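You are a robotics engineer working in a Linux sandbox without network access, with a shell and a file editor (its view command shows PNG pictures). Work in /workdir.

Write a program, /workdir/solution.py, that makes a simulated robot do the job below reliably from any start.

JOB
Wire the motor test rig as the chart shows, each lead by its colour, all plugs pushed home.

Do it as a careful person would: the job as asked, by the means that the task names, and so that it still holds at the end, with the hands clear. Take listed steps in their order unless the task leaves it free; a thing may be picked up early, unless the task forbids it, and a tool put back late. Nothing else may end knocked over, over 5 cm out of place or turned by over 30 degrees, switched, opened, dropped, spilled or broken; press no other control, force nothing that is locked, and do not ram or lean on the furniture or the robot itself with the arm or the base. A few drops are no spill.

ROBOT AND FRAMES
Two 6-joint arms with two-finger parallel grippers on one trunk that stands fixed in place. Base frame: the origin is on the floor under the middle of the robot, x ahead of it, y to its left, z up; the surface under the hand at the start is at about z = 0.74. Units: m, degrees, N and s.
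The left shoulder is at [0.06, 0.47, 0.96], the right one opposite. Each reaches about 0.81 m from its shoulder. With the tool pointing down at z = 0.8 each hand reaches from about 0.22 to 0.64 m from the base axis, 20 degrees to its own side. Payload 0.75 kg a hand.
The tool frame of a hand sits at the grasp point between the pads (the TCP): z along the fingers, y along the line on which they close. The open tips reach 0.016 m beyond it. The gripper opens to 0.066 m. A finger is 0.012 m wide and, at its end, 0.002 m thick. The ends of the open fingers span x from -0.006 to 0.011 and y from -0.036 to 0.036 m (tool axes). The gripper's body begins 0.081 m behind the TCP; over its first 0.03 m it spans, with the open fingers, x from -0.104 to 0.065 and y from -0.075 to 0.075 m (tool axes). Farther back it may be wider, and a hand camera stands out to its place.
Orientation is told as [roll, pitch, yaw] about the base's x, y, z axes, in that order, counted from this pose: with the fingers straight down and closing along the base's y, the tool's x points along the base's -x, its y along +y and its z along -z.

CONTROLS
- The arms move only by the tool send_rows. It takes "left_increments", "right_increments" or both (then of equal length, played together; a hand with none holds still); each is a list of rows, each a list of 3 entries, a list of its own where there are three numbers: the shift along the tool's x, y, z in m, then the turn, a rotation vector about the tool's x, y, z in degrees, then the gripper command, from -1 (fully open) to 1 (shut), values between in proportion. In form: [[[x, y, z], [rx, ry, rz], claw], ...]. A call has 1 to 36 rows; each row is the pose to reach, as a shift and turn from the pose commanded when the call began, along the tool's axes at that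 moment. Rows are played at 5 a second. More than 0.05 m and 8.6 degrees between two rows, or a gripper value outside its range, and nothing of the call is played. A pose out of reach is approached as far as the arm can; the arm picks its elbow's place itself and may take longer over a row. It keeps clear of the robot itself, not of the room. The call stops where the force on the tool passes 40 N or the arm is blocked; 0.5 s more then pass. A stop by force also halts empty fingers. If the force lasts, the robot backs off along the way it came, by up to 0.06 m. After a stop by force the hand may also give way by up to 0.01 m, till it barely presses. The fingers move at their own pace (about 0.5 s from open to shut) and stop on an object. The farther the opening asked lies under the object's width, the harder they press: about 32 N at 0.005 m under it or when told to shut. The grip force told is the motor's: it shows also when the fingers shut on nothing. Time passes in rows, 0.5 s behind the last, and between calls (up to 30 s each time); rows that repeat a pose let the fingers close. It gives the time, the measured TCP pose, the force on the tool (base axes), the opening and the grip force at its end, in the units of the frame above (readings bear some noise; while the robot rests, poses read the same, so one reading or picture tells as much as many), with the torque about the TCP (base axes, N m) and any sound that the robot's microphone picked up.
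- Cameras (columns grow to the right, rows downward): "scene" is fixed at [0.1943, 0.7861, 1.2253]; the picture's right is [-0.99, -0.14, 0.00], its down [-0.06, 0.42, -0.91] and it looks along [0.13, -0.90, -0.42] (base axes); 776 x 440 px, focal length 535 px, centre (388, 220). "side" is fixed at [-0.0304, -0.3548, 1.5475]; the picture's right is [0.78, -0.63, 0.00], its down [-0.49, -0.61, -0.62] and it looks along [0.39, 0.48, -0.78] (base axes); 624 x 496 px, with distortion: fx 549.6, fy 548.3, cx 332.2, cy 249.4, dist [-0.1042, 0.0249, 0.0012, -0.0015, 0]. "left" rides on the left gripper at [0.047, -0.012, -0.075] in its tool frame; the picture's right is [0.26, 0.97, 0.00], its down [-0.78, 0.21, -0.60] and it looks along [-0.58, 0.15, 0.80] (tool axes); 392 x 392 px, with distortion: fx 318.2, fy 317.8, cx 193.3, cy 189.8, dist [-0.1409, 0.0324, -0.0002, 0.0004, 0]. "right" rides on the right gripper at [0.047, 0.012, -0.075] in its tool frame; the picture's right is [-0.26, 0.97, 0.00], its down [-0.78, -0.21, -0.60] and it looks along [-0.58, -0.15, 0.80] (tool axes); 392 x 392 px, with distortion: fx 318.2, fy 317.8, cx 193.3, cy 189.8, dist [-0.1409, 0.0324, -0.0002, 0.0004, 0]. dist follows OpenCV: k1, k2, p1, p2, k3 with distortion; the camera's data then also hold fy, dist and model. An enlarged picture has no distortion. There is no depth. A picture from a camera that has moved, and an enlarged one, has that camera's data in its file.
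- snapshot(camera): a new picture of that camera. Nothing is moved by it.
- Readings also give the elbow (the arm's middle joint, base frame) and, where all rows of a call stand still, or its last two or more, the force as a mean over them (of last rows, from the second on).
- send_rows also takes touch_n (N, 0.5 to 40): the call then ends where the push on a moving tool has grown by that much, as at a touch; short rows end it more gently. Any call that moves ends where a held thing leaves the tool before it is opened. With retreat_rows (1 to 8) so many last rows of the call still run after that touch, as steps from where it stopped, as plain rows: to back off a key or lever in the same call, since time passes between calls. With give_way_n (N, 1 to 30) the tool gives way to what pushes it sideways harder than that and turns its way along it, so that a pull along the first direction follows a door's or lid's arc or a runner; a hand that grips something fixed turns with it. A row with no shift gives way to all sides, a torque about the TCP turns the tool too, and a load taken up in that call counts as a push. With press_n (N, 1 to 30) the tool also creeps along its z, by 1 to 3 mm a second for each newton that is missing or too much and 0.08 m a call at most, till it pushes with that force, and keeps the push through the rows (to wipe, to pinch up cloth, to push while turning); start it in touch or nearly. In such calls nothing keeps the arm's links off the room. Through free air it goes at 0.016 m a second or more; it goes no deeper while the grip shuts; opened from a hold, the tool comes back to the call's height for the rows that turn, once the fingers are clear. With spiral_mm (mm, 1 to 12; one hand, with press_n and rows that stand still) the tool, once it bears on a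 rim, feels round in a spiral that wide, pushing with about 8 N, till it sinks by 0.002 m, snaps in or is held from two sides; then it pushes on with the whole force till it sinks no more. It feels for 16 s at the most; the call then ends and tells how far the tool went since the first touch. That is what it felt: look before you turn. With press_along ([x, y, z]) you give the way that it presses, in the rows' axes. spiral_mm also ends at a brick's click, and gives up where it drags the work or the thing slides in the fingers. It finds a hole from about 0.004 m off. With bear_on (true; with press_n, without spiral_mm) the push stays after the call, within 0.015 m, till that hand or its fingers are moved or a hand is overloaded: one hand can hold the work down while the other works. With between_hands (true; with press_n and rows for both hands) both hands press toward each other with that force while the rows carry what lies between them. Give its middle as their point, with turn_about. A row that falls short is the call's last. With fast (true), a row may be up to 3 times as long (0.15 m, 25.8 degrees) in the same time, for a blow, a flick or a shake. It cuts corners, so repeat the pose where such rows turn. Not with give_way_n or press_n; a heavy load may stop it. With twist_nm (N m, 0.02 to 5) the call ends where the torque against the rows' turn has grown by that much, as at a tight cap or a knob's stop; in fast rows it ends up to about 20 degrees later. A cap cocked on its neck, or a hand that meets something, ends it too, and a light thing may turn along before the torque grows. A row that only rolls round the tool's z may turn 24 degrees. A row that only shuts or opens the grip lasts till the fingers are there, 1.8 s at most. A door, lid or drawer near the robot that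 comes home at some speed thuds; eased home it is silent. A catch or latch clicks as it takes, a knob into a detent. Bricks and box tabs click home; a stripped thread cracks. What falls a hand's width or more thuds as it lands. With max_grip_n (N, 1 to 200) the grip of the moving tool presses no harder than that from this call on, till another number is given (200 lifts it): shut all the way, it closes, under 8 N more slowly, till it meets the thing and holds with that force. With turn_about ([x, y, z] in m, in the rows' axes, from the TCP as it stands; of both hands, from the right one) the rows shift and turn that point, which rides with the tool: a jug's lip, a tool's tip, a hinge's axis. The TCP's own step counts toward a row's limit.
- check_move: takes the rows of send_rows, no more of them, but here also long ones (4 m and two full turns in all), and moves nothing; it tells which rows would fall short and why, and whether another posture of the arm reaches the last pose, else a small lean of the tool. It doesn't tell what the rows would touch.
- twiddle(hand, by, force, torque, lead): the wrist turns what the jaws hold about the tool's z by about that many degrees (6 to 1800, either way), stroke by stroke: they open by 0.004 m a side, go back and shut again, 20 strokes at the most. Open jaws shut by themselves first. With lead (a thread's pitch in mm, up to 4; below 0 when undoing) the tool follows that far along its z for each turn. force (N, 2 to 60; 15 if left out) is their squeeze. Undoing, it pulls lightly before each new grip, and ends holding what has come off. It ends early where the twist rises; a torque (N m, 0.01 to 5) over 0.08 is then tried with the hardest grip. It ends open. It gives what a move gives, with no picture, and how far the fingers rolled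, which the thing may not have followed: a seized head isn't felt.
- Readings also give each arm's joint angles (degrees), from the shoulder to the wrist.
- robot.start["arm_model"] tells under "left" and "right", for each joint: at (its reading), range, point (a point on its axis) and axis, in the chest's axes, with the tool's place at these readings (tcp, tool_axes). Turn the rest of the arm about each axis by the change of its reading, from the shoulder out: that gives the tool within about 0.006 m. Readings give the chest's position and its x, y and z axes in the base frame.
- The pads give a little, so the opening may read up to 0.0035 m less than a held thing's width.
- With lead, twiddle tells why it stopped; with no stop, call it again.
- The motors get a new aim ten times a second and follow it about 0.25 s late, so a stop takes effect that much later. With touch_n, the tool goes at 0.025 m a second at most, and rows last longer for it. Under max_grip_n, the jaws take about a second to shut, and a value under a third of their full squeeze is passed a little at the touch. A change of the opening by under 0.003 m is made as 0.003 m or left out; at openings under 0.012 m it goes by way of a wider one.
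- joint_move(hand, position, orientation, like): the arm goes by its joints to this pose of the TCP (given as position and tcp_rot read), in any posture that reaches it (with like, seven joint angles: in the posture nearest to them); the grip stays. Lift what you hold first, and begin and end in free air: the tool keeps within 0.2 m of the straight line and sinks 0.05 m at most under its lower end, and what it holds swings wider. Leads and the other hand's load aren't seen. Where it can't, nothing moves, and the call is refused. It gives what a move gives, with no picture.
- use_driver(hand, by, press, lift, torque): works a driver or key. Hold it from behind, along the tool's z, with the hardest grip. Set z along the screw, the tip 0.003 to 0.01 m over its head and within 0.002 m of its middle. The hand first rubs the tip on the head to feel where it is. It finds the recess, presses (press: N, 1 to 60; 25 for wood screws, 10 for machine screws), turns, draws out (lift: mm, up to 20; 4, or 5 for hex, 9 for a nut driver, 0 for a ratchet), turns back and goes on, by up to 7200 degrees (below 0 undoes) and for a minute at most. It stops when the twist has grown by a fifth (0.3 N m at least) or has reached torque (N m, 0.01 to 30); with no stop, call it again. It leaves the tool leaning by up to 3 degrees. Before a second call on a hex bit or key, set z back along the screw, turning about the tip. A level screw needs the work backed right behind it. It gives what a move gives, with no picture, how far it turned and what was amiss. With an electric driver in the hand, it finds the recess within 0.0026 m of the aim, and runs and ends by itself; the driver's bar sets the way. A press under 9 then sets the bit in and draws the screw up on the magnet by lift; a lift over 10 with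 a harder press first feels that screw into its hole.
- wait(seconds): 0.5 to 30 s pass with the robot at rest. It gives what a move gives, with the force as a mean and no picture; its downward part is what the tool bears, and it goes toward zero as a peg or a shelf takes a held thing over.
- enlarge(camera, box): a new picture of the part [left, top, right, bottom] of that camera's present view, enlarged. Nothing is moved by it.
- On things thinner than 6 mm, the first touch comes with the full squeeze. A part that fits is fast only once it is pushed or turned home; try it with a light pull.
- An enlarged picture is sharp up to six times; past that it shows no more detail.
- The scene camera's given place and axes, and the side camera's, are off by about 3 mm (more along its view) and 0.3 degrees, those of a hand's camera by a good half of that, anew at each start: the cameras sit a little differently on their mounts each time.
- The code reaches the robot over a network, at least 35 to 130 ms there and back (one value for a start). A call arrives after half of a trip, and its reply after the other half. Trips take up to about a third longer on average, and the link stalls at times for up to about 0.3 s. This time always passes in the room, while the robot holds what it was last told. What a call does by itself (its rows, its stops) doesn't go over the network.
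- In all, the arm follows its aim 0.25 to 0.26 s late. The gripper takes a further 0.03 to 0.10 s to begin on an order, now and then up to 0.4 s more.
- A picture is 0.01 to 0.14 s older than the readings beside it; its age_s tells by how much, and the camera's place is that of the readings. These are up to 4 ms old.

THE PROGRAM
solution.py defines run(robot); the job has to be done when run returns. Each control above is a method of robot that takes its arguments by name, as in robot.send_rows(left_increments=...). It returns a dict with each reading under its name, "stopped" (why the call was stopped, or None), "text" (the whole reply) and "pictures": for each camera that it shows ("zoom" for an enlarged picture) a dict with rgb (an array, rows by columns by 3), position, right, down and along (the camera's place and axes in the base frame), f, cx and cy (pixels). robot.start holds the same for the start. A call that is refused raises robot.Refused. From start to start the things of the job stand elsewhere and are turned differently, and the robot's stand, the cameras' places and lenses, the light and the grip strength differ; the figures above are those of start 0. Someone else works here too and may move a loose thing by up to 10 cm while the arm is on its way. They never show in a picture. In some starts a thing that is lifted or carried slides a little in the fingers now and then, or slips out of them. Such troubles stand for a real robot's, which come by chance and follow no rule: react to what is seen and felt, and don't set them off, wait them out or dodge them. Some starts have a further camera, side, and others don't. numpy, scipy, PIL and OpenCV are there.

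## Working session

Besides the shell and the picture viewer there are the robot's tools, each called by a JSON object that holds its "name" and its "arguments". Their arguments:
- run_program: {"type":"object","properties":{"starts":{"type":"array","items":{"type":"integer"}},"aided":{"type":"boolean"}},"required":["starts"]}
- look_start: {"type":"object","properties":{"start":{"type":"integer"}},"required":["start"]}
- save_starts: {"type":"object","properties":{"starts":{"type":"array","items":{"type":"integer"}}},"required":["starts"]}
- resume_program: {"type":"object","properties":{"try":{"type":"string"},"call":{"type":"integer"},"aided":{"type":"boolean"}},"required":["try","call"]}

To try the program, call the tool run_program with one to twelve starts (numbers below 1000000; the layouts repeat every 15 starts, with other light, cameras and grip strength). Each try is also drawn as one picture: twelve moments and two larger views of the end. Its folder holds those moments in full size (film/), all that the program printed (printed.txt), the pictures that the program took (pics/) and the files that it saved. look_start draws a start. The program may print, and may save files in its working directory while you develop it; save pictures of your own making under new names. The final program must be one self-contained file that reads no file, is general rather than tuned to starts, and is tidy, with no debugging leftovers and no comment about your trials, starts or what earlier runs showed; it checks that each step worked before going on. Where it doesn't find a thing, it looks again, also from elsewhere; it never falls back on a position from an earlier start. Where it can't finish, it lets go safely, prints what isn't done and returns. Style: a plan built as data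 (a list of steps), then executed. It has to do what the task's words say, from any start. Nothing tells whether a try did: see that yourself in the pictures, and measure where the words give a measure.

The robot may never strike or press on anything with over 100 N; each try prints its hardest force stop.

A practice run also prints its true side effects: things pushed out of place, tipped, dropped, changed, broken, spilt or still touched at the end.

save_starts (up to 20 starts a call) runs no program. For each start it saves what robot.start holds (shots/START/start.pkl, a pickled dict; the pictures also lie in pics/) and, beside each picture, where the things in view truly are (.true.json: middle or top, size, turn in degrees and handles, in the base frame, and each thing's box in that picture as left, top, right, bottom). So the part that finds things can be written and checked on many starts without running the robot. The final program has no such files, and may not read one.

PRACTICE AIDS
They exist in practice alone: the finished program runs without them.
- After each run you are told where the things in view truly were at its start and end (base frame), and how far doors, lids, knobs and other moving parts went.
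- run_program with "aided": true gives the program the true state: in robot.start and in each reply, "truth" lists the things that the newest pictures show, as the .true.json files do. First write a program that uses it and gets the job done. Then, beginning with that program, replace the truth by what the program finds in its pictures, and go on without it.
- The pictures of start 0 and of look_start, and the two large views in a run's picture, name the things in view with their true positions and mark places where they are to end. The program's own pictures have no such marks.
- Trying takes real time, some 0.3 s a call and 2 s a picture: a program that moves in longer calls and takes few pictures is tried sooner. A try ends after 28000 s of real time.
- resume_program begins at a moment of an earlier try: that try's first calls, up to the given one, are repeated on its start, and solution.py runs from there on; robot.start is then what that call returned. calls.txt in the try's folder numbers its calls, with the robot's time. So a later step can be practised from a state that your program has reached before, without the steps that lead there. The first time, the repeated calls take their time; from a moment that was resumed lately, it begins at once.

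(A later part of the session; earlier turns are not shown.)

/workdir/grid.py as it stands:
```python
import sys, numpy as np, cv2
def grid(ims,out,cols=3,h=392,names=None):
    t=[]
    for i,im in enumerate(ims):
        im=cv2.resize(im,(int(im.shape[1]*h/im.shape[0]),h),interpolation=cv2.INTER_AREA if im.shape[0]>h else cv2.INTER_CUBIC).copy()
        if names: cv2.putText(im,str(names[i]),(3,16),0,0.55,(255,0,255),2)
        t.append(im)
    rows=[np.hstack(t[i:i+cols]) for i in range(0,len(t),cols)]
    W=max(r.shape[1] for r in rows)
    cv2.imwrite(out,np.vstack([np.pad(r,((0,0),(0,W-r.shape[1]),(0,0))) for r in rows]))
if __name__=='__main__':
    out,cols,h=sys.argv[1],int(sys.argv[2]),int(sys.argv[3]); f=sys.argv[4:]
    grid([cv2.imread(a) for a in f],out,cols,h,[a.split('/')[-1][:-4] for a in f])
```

View /workdir/v/a.png

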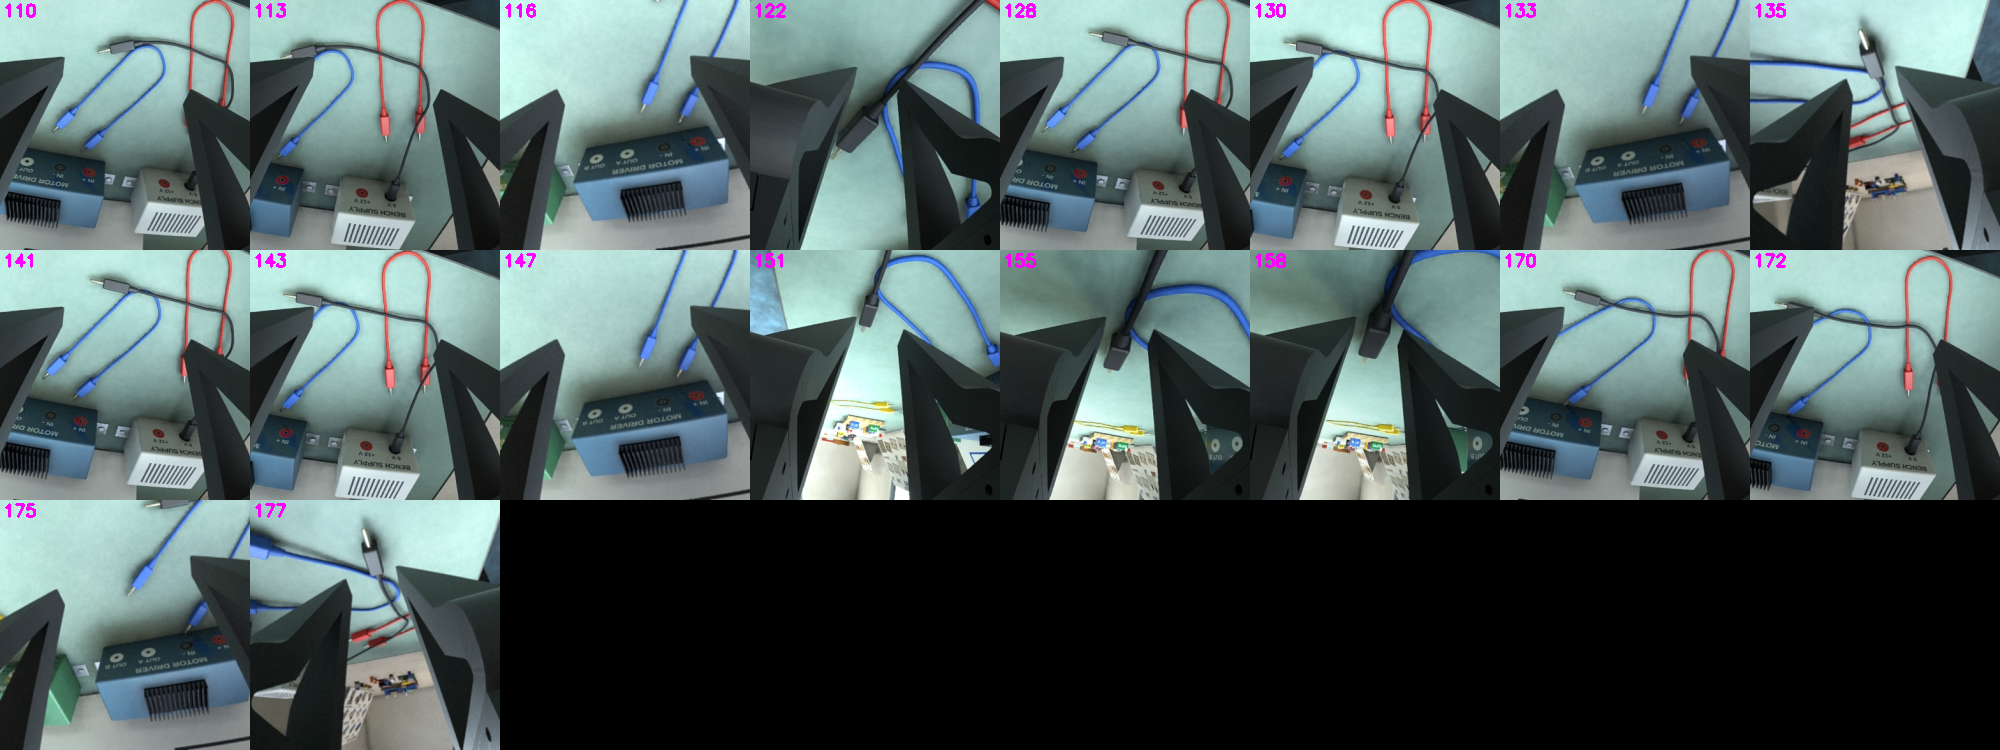

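```bash
cd /workdir && grep -E "cand black" runs/019_start13/dev.txt | awk -F'[][]' '{split($2,a," "); if (a[1]==116||a[1]==133||a[1]==175||a[1]==110||a[1]==113||a[1]==128||a[1]==130||a[1]==172) print}' | sed 's/  */ /g' | cut -c1-120; ls runs/019_start13/tops | tr '\n' ' '; python3 - <<'E'
import cv2,numpy as np
from grid import grid
ims=[cv2.imread('runs/019_start13/tops/%d.png'%k)[:,100:400] for k in (110,116,128,133,170,175)]
grid(ims,'v/a.png',3,520,(110,116,128,133,170,175))
E
```

```text
[110 180s] cand black [-179. 70.5] -64 blob 1.02 [0.83] TRUE[-1 -1 -1] 2
[110 180s] cand black [-198.5 118.5] 108 blob 0.51 [0.38] TRUE[-20 45 -1] 177
[110 180s] cand black [-192.5 133.5] 92 blob 0.50 [0.46] TRUE[-17 64 -1] 159
[128 227s] cand black [-182. 70.5] 84 blob 0.88 [0.77] TRUE[-1 -2 -1] 179
[128 227s] cand black [-176. 235.5] -156 blob 0.42 [0.41] TRUE[ 11 158 -2] -65
[128 227s] cand black [-182. 174.] 84 blob 0.41 [0.59] TRUE[-3 99 -1] -178
025.pkl 025.png 027.pkl 027.png 029.pkl 029.png 031.pkl 031.png 035.pkl 035.png 037.pkl 037.png 039.pkl 039.png 042.pkl 042.png 045.pkl 045.png 071.pkl 071.png 073.pkl 073.png 076.pkl 076.png 110.pkl 110.png 113.pkl 113.png 116.pkl 116.png 128.pkl 128.png 130.pkl 130.png 133.pkl 133.png 141.pkl 141.png 143.pkl 143.png 147.pkl 147.png 170.pkl 170.png 172.pkl 172.png 175.pkl 175.png 181.pkl 181.png 183.pkl 183.png 185.pkl 185.png 217.pkl 217.png 219.pkl 219.png 221.pkl 221.png 257.pkl 257.png 259.pkl 259.png 261.pkl 261.png 300.pkl 300.png 302.pkl 302.png 304.pkl 304.png 320.pkl 320.png 322.pkl 322.png 324.pkl 324.png 341.pkl 341.png 343.pkl 343.png 345.pkl 345.png 381.pkl 381.png 383.pkl 383.png 386.pkl 386.png 433.pkl 433.png 435.pkl 435.png 437.pkl 437.png 546.pkl 546.png 549.pkl 549.png 552.pkl 552.png 558.pkl 558.png 560.pkl 560.png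 564.pkl 564.png 576.pkl 576.png 578.pkl 578.png 581.pkl 581.png 
```

View /workdir/v/a.png

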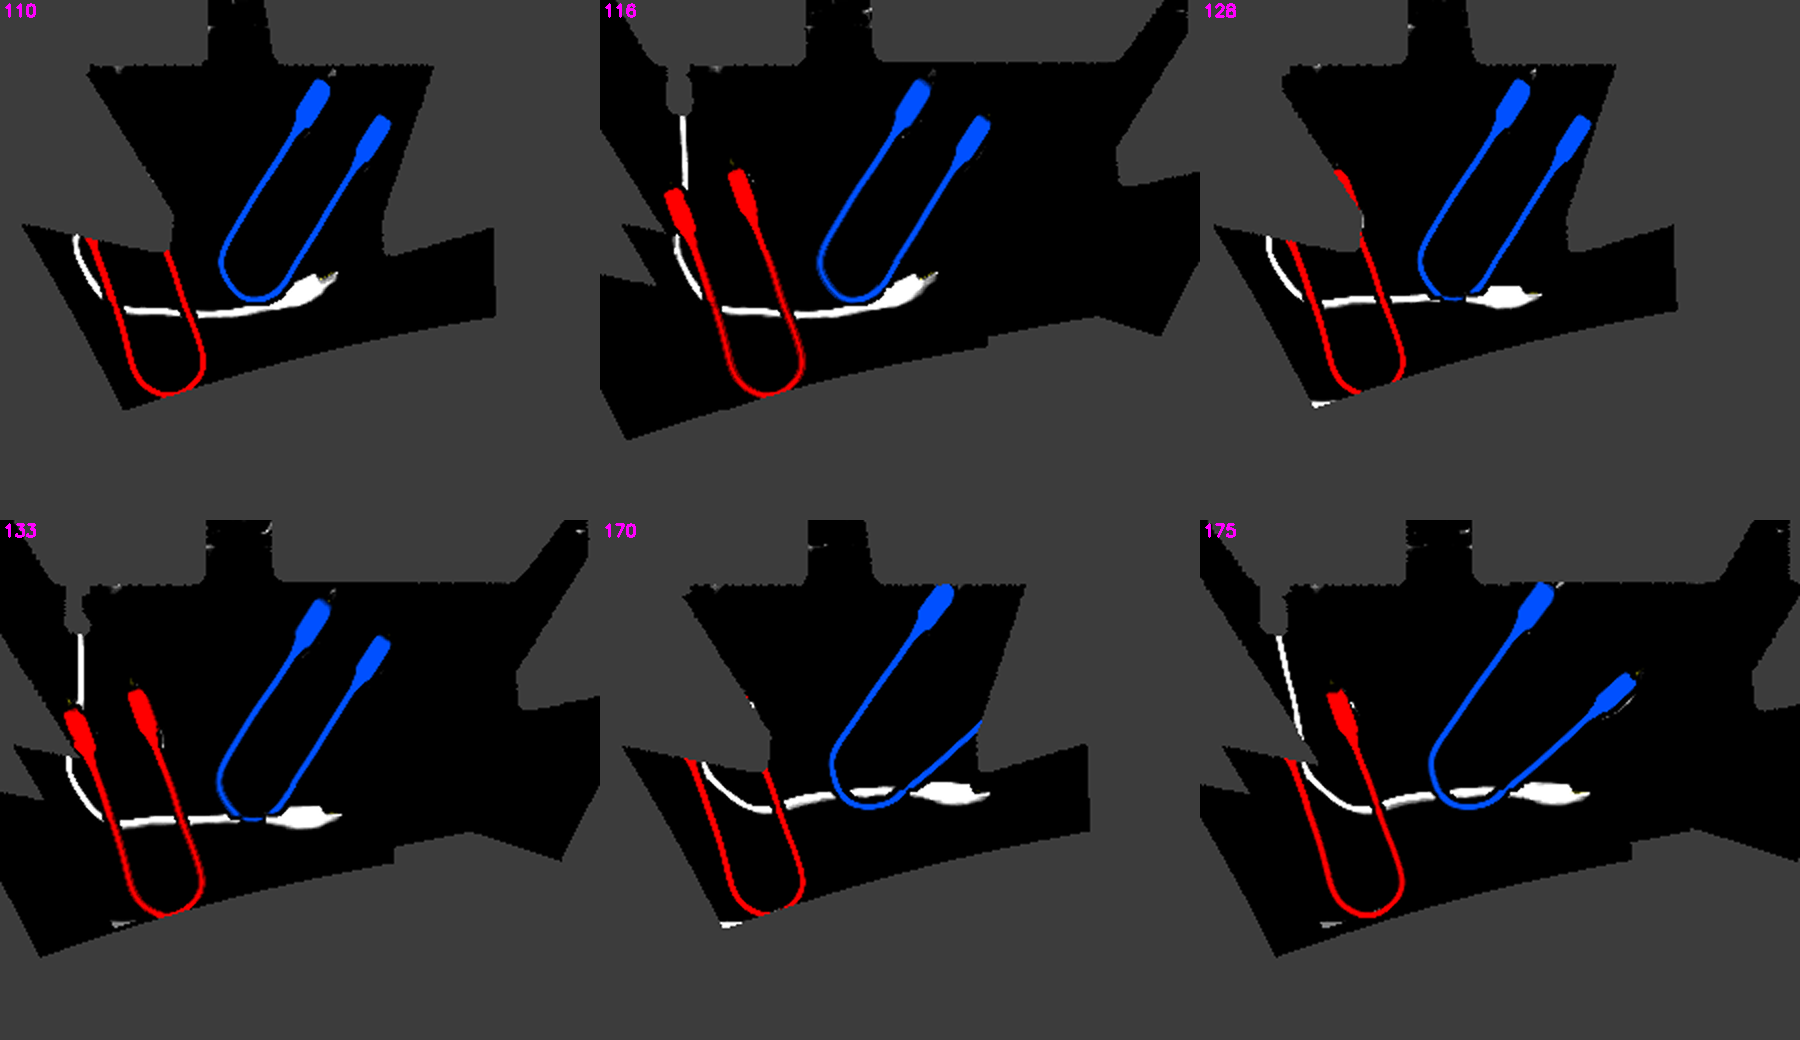

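```bash
cd /workdir && cat dettest.py topan.py; cat src/b_vision.py | sed -n 150,215p
```

```text
"""offline test of TopView.blobs / plugs on saved scans"""
from topan import *
import os,time,builtins
def seqs(run):
    out=[]
    for f in sorted(glob.glob(run+'/tops/*.pkl'),key=lambda f:int(os.path.basename(f)[:-4])):
        s,d=load(f)
        if d['n']==1: out.append([])
        out[-1].append((os.path.basename(f)[:-4],s,d))
    return out
def loose(d,c): return [level(0,0,0)@p for p in d['truth'][c] if p[2,3]<.025]
def picture(top):
    cls = sum(top.maps[c][..., None] * np.array(k) for c, k in dict(red=(0, 0, 255), yellow=(0, 255, 255), blue=(255, 80, 0), black=(255, 255, 255)).items()).clip(0, 255).astype(np.uint8)
    cls[sum(l.seen for l in top.layers) == 0] = 60
    return np.ascontiguousarray(cls.transpose(1, 0, 2)[::-1, ::-1])
if __name__=='__main__':
  T,F=[],[]
  for run in sys.argv[1:]:
    for q,seq in enumerate(seqs(run)):
        top=TopView()
        for k,(name,s,d) in enumerate(seq[:6]):
            top.add(s)
            if k not in (0,min(len(seq),6)-1): continue
            if q==0 and k==5:
                builtins.log=print; top.crossings(); builtins.log=lambda *a:None
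            for c in CHART:
                if set(CHART[c])<=d['filled']: continue
                truth=[p for _,_,dd in seq for p in loose(dd,c)]
                for b,sc in top.plugs(c,3):
                    g=min((gap(t,b) for t in truth),key=lambda g:norm(g[:2]),default=np.ones(6))
                    (T if norm(g[:2])<.014 else F).append((sc,run[-7:],name,k,c,np.round(b[:2,3]*1e3),np.round(g[:2]*1e3),round((g[5]/DEG+90)%180-90)))
  T.sort(key=lambda t:t[0]);F.sort(key=lambda t:-t[0])
  print(len(T),len(F),np.percentile([t[0] for t in T],[5,10,25,50,75]), 'yaw err',np.percentile([abs(t[-1]) for t in T],[50,90,100]))
  for t in T[:16]: print('T %.2f'%t[0],*t[1:])
  for t in F[:14]: print('F %.2f'%t[0],*t[1:])
import builtins
builtins.log=lambda *a:None; builtins.mm=builtins.six=builtins.truth_gap=lambda *a:0
from lib import *
import pickle,sys,glob
from grid import grid
def load(f):
    d=pickle.load(open(f,'rb')); v=View.__new__(View); v.__dict__.update(d['view'])
    v.tones=cv2.GaussianBlur(np.sqrt(v.rgb.astype(np.float32)/255),(0,0),0.8)
    return Sighting(v,d['camera'],[(Shape(p),q) for p,q in d['solids']]),d
if __name__=='__main__':
    ims=[]
    for f in sys.argv[1:]:
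        s,d=load(f)
        for c,T in d['truth'].items():
            for p in T:
                p=level(-.003,0,0)@p
                if p[2,3]>.015: continue
                pts=carried(inv(s.camera)@p,patch(-.012,.012,-.004,.004)+(0,0,.005)); px=s.view.project(pts)
                if not s.view.shows(px).all() or hidden(pts,s.solids,.002).any(): continue
                rgb=np.median(s.view.sample(px[None],s.view.rgb)[0],0)
                g=np.median(s.view.sample(s.view.project(carried(inv(s.camera)@p,patch(-.02,.02,-.025,.025)))[None],s.view.rgb)[0],0)
                t=tints(rgb)-tints(g); print(f[-7:-4],c,rgb,g,'chroma %.2f hue %.0f dark %.2f'%(np.hypot(*t),np.degrees(np.arctan2(t[1],t[0])),np.log((g[1]+10)/(rgb[1]+10))))
                u,v=px.mean(0).astype(int); ims.append(cv2.resize(np.pad(s.view.rgb,((40,40),(40,40),(0,0)))[v:v+80,u:u+80,::-1],(200,200),interpolation=cv2.INTER_CUBIC))
    grid(ims,'v/a.png',8,200)
    guesses = np.random.default_rng(0).multivariate_normal(mean, covariance, tries - 1)
    best = fit(view, shapes, poses_of, mean, covariance, screens)
    for guess in guesses:
        if share_found(best) > 0.8:
            break
        best = max(best, fit(view, shapes, poses_of, mean, covariance, screens, guess=guess), key=share_found)
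    return best


# How far a plug may be from where it is expected, along and about its own axes.
SCANNED = np.array([0.005, 0.002, 0.001, 2 * DEG, 2 * DEG, 7 * DEG])
LYING = np.array([0.004, 0.004, 0.002, 2 * DEG, 2 * DEG, 5 * DEG])
PROPPED = np.array([0.005, 0.004, 0.006, 15 * DEG, 12 * DEG, 6 * DEG])
HELD = np.array([0.003, 0.0005, 0.002, 1.5 * DEG, 5 * DEG, 2 * DEG])
SEATED = np.array([0.004, 0.0005, 0.0005, 3 * DEG, 1 * DEG, 1 * DEG])


def fit_plug(view, guess, spread, screens, tries=1, shapes=PLUG_SHAPES):
    """A plug's pose in the camera's frame, near a guess with this spread, and the share of its outline found."""
    result = best_fit(view, shapes, lambda six: [guess @ twist(*six)] * len(shapes), np.zeros(6),
                      np.diag(np.square(spread)), [*screens, (PLUG_CORD, guess)], tries)
    return guess @ twist(*result.state), share_found(result) * (result.counts.sum() > 30)


def tints(rgb):
    """Colour apart from brightness: the logarithms of red and of blue against green."""
    logs = np.log(np.asarray(rgb, np.float32) + 10)
    return logs[..., (0, 2)] - logs[..., 1:2]


def find_row(views):
    """Place (x, y, yaw) of the row of boxes whose colours agree best with the pictures, and that agreement."""
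    spots, colours = [], []
    for box in BOXES:
        for y in box.along_row + np.linspace(-0.44, 0.44, 6) * box.width:
            spots += [(0, y, 0.01), (0, y, 0.05), (0, y, 0.068), (0.008, y, BOX_HEIGHT), (0.067, y, BOX_HEIGHT)]
            spots += [(-0.012, y, 0), (-0.03, y, 0)]
            colours += [box.rgb] * 5 + [TABLE_RGB] * 2
    spots, expected = np.array(spots) + (0, 0, TABLE_Z), tints(colours)
    maps = [tints(cv2.GaussianBlur(view.rgb, (0, 0), 2)) for view in views]

    def agreement(xs, ys, yaw):
        places = np.stack(np.meshgrid(xs, ys, [0.0]), -1).reshape(-1, 1, 3)
        points = carried(level(0, 0, 0, yaw), spots) + places
        total = np.zeros(len(places))
        for view, image in zip(views, maps):
            pixels = view.project(carried(inv(view.told), points))
            used = view.shows(pixels)[..., None]
            count = used.sum(1, keepdims=True) + 1e-6
            seen, model = (used * (a - (used * a).sum(1, keepdims=True) / count)
                           for a in (view.sample(pixels, image), expected))
            total += (seen * model).sum((1, 2)) / np.sqrt(
                ((seen ** 2).sum((1, 2)) + 1) * ((expected - expected.mean(0)) ** 2).sum())
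        k = total.argmax()
        return total[k] / len(views), places[k, 0, 0], places[k, 0, 1], yaw

    _, x, y, yaw = max(agreement(np.arange(0.3, 0.7, 0.012), np.arange(-0.35, 0.35, 0.012), yaw)
                       for yaw in np.arange(-24, 25, 3) * DEG)
    near = np.linspace(-0.018, 0.018, 13)
    score, *place = max(agreement(x + near, y + near, yaw + turn) for turn in np.arange(-4, 4.1, 0.5) * DEG)
    return np.array(place), score
```

```bash
cd /workdir && cat pressan.py; grep -nE "^\[(39[5-9]|40[0-9]|41[0-3]) " runs/019_start1/dev.txt | grep -v " fit " | cut -c1-170 | sed 's/  */ /g'
```

```text
import re,sys
for r in sys.argv[1:]:
    print('##',r); cur=[];name=''
    for l in open(r+'/dev.txt'):
        if '-->' in l: name=l.split('-->')[1].strip()
        m=re.search(r'^\[ *(\d+).*press (\S+) \[ *(\S+) +(\S+) +(\S+) *\] mm .* deg \[ *(\S+) +(\S+) +(\S+) *\] (\S+) (\w+)',l)
        if m:
            f=float(m[2]); 
            if f==0.5: print(m[1],name,' '.join(cur[:-1]),'| rest',m[3],m[10]); cur=[]
            else: cur.append('%s/%.0f%s'%(m[3],-float(m[6]),'*' if m[10]=='True' else ''))
641:[395 574s] go left [-129.9 5.5 49.7] miss [-1.3 -0.2 -0.4] mm [ 0.2 0. -0.2] deg [ 61. 27. 115. -50. 37. 105.] [ 0.3 -0.3 -1.9]
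644:[396 574s] held 0.97 [-0.2 0.2 0.3] mm [-0. -0.5 -0.2] deg TRUE[ 5 -2 -2] -0
645:[397 580s] go left [-65.6 -66.2 47.5] miss [ 2. -1.6 2.1] mm [-0.4 0.1 0.2] deg [ 58. 39. 91. -39. 43. 86.] [-1.8 1.2 1. ]
650:[399 580s] held 0.98 [-0.4 -0.1 -1.5] mm [ -0.3 -16.7 -0. ] deg TRUE[ 4 -2 -2] -1
651:[399 580s] tip [-29.5 0.9 5.4] mm [ 0.1 -16.8 -0.3] deg True True
652:[400 584s] go left [-47.2 -66.2 50.7] miss [0.3 0. 0.7] mm [-0.1 -0.5 -0.3] deg [ 51. 44. 76. -11. 55. 57.] [-2.2 3.2 0.9]
656:[402 584s] held 0.95 [ 0.1 0. -0.1] mm [-0.1 -0.3 -0. ] deg TRUE[ 4 -3 -1] -0
657:[402 584s] tip [-13. -0.1 -1. ] mm [0. 0.1 0.2] deg True True
658:[403 586s] go left [-38.2 -66.2 50.8] miss [-0.1 0.8 0.5] mm [-0.1 -0. -0.2] deg [ 50. 45. 74. -11. 56. 56.] [-2.7 3.3 -0.1]
662:[405 586s] held 0.98 [ 0. 0. -0.] mm [-0.1 -0. -0. ] deg TRUE[ 5 -3 -2] -0
663:[405 586s] tip [-3.7 -0.7 -0.6] mm [-0. -0.1 0.2] deg True True
664:[406 588s] go left [-32.2 -66.3 50.8] miss [1.7 1.7 0.9] mm [ 0. -0.1 -0. ] deg [ 50. 46. 73. -10. 57. 55.] [-3.3 3.6 0.6]
665:[407 589s] press 3 [ 0.3 -1.9 -1.2] mm [ 0.1 0.4 -0.5] deg [-6. 2.7 0.9] 0.0109 False
666:[408 591s] press 6 [ 0.4 -2.2 -1.6] mm [ 0. 0.3 -0.6] deg [-7.5 -0.5 2.2] 0.0109 False
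667:[409 593s] press 10 [ 0.3 -2.3 -1.7] mm [ 0. 0.3 -0.6] deg [-12. -0.7 2.3] 0.0109 False
668:[410 595s] press 5.0 [ 0.2 -2.3 -1.9] mm [-0.1 0.2 -0.5] deg [-9.1 0.4 2.8] 0.0109 False
669:[411 596s] press 0.5 [ 0.2 -0.9 -2.8] mm [ 0. 0.3 -0.4] deg [-0.9 0.8 -0.1] 0.0109 False
670:[412 598s] go left [-60.2 -66.3 49.7] miss [-1.1 -2. 3.3] mm [-0.5 -0.2 0.2] deg [ 52. 43. 79. -11. 54. 58.] [ 2.5 -3. -0.8]
```

```bash
cd /workdir && cat > missan.py <<'E'
import re,sys
for r in sys.argv[1:]:
    print('##',r); tips=[];pr=[];name='';hand=''
    for l in open(r+'/dev.txt'):
        if '-->' in l: name=l.split('-->')[1].strip()
        m=re.search(r'go (\w+) ',l)
        if m: hand=m[1][0]
        m=re.search(r'  tip \[ *(\S+) +(\S+) +(\S+) *\]',l)
        if m: tips.append([float(v) for v in m.groups()])
        m=re.search(r'^\[ *(\d+).*press (\S+) \[ *(\S+) +(\S+) +(\S+) *\] mm \[ *(\S+) +(\S+) +(\S+) *\] deg \[ *(\S+) +(\S+) +(\S+) *\] (\S+) (\w+)',l)
        if m:
            pr.append([float(m[k]) for k in range(3,9)])
            if float(m[2])==0.5:
                d=max(p[0] for p in pr)
                print('%3s %-5s %s %-4s'%(m[1],name,hand,'OK' if m[13]=='True' else 'miss' if d<4 else 'jam'),'at13',tips[-2][1:] if len(tips)>1 else '','at4',tips[-1] if tips else '','first',pr[0][:3],'last',pr[-3][:3]); pr=[];tips=[]
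E
python3 missan.py runs/019_start1 runs/019_start13 runs/019_start10 runs/019_start11 | sed 's/,//g'
```

```text
## runs/019_start1
 72 IN +  l jam  at13 [-0.6 -0.5] at4 [-4.1 0.2 -0.1] first [1.1 0.1 -0.4] last [1.3 -0.3 -0.1]
 87 IN +  l miss at13 [1.0 -0.5] at4 [-2.9 1.0 0.4] first [0.6 -1.3 0.4] last [1.4 -0.9 -0.1]
128 IN +  l OK   at13 [0.3 -0.3] at4 [-3.3 -0.8 0.0] first [3.6 -0.2 0.1] last [16.7 -0.8 0.3]
164 +12 V l jam  at13 [0.8 -0.3] at4 [-4.8 1.0 0.0] first [2.7 -0.0 -0.2] last [12.1 -0.4 0.2]
179 +12 V l miss at13 [-0.2 -0.5] at4 [-4.2 0.9 -1.1] first [2.0 0.3 -0.2] last [2.1 0.1 -0.6]
197 +12 V l OK   at13 [0.4 -0.6] at4 [-4.0 0.1 -0.9] first [3.6 0.2 0.6] last [18.0 -0.6 0.1]
240 0 V   l OK   at13 [-0.6 1.0] at4 [-4.1 -0.3 -0.1] first [4.3 -0.2 0.4] last [17.6 -0.8 0.4]
302 IN -  l OK   at13 [0.6 -0.5] at4 [-3.8 -0.1 0.3] first [4.6 0.2 0.5] last [17.5 -0.1 0.7]
334 OUT A l OK   at13 [-0.2 -0.1] at4 [-4.0 -1.1 -0.6] first [2.5 -0.0 -0.2] last [17.1 -0.7 0.5]
377 M 1   r OK   at13 [-0.5 -0.9] at4 [-4.9 0.9 -0.4] first [4.0 -0.1 1.0] last [16.9 -0.4 0.7]
411 OUT B l miss at13 [-0.1 -1.0] at4 [-3.7 -0.7 -0.6] first [0.3 -1.9 -1.2] last [0.3 -2.3 -1.7]
426 OUT B l miss at13 [0.8 3.9] at4 [-5.0 -0.9 0.3] first [0.3 -0.4 -0.6] last [0.3 -1.6 -1.0]
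446 OUT B l jam  at13 [0.3 3.4] at4 [-5.1 -0.2 0.2] first [3.7 -0.3 0.5] last [13.6 -0.2 0.6]
461 OUT B l miss at13 [-0.3 2.7] at4 [-3.0 0.2 -0.2] first [0.3 -1.3 -0.8] last [0.5 -1.9 -1.4]
506 M 2   r OK   at13 [-0.1 -1.3] at4 [-5.0 0.1 -0.0] first [2.9 0.3 -0.0] last [17.6 -0.1 0.6]
543 OUT B l OK   at13 [-0.3 -0.7] at4 [-4.0 0.6 -1.2] first [1.3 -0.5 0.2] last [16.2 -0.6 1.2]
## runs/019_start13
106 0 V   l OK   at13 [0.1 0.3] at4 [-3.6 -0.2 -0.2] first [3.8 0.3 0.4] last [17.0 0.9 0.7]
212 OUT A r OK   at13 [0.2 -1.1] at4 [-4.2 0.2 -0.6] first [3.6 -0.2 0.8] last [16.6 0.1 0.8]
253 M 1   r OK   at13 [-0.5 -1.1] at4 [-4.5 -0.2 0.6] first [4.5 -0.1 1.0] last [17.0 -0.2 0.8]
295 M 2   r OK   at13 [-0.7 -0.7] at4 [-4.2 0.0 -0.1] first [5.1 -0.1 0.1] last [18.0 0.2 0.2]
376 OUT B r OK   at13 [0.4 -1.4] at4 [-5.2 0.7 0.2] first [1.7 0.4 -0.8] last [17.1 0.2 0.3]
412 IN +  l miss at13 [1.1 -0.4] at4 [-4.8 -0.8 0.8] first [0.9 -1.2 -1.3] last [0.9 -1.0 -1.3]
429 IN +  l OK   at13 [0.5 2.4] at4 [-4.8 -1.7 1.1] first [4.4 -0.3 1.5] last [16.7 1.1 1.6]
468 +12 V l miss at13 [-0.8 -1.2] at4 [-3.4 -0.7 0.4] first [1.1 -0.9 -0.9] last [1.1 -0.7 -0.9]
485 +12 V l OK   at13 [-1.5 1.9] at4 [-3.9 0.9 -0.7] first [4.9 0.3 -0.5] last [17.4 1.4 -0.4]
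515 +12 V r jam  at13  at4  first [9.2 -0.2 1.5] last [16.1 -0.3 2.8]
610 IN -  r OK   at13 [1.1 -1.5] at4 [-5.0 0.1 -0.1] first [0.9 0.5 -0.2] last [16.3 0.3 0.8]
## runs/019_start10
 73 IN +  l OK   at13 [0.5 0.1] at4 [-3.5 -0.7 -0.8] first [1.0 -0.6 -0.1] last [17.0 1.1 1.2]
108 +12 V l OK   at13 [-1.7 -0.9] at4 [-5.6 0.6 -0.8] first [5.4 -0.3 1.1] last [18.5 0.9 1.0]
147 0 V   l OK   at13 [-0.4 -1.3] at4 [-3.2 -1.0 0.7] first [4.2 -0.0 1.1] last [17.5 0.9 0.8]
209 IN -  l OK   at13 [0.5 -0.5] at4 [-4.2 -0.3 -0.1] first [2.1 -0.3 -0.0] last [18.3 2.2 0.5]
248 M 2   r OK   at13 [0.5 -1.0] at4 [-4.7 -1.1 -1.3] first [4.9 -0.1 1.3] last [17.0 -0.1 1.2]
277 OUT B r miss at13 [-1.8 2.6] at4 [-3.6 0.4 -0.0] first [0.8 1.9 -1.0] last [1.1 2.3 -1.9]
292 OUT B r miss at13 [-0.1 4.9] at4 [-3.8 0.4 0.2] first [0.8 1.2 -1.3] last [0.9 0.9 -1.2]
309 OUT B r OK   at13 [-0.3 4.4] at4 [-4.1 0.0 -0.1] first [4.2 -0.0 0.1] last [17.1 -0.1 0.0]
344 M 1   r OK   at13 [0.3 -1.0] at4 [-4.0 -1.8 -0.6] first [4.7 -0.0 -0.0] last [18.0 -0.1 0.1]
## runs/019_start11
 78 IN +  l OK   at13 [-1.1 4.6] at4 [-3.8 1.4 -0.6] first [4.6 -0.3 0.5] last [16.8 -0.8 0.4]
115 +12 V l OK   at13 [0.9 -0.7] at4 [-4.1 0.4 -0.5] first [4.3 -0.4 0.2] last [17.9 -0.9 0.1]
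154 0 V   l OK   at13 [-1.0 -0.5] at4 [-4.6 0.2 1.1] first [3.9 -0.2 0.2] last [17.4 -0.6 0.0]
195 IN -  l OK   at13 [-0.2 -0.1] at4 [-4.5 -0.4 -0.2] first [4.1 -0.3 0.3] last [17.3 -1.0 0.3]
231 OUT A r OK   at13 [0.2 -0.3] at4 [-4.6 -0.9 -0.2] first [4.6 0.1 0.2] last [17.9 0.7 0.1]
264 M 1   r OK   at13 [-0.5 -0.4] at4 [-4.2 0.5 -0.2] first [2.7 -0.4 0.6] last [17.6 0.3 0.2]
302 M 2   r OK   at13 [-0.4 -1.0] at4 [-3.7 -0.6 0.1] first [3.6 -0.2 0.6] last [17.7 0.3 -0.1]
364 OUT B r OK   at13 [0.4 -1.1] at4 [-4.3 -0.1 -0.1] first [4.8 0.2 0.7] last [16.9 1.0 0.5]
```

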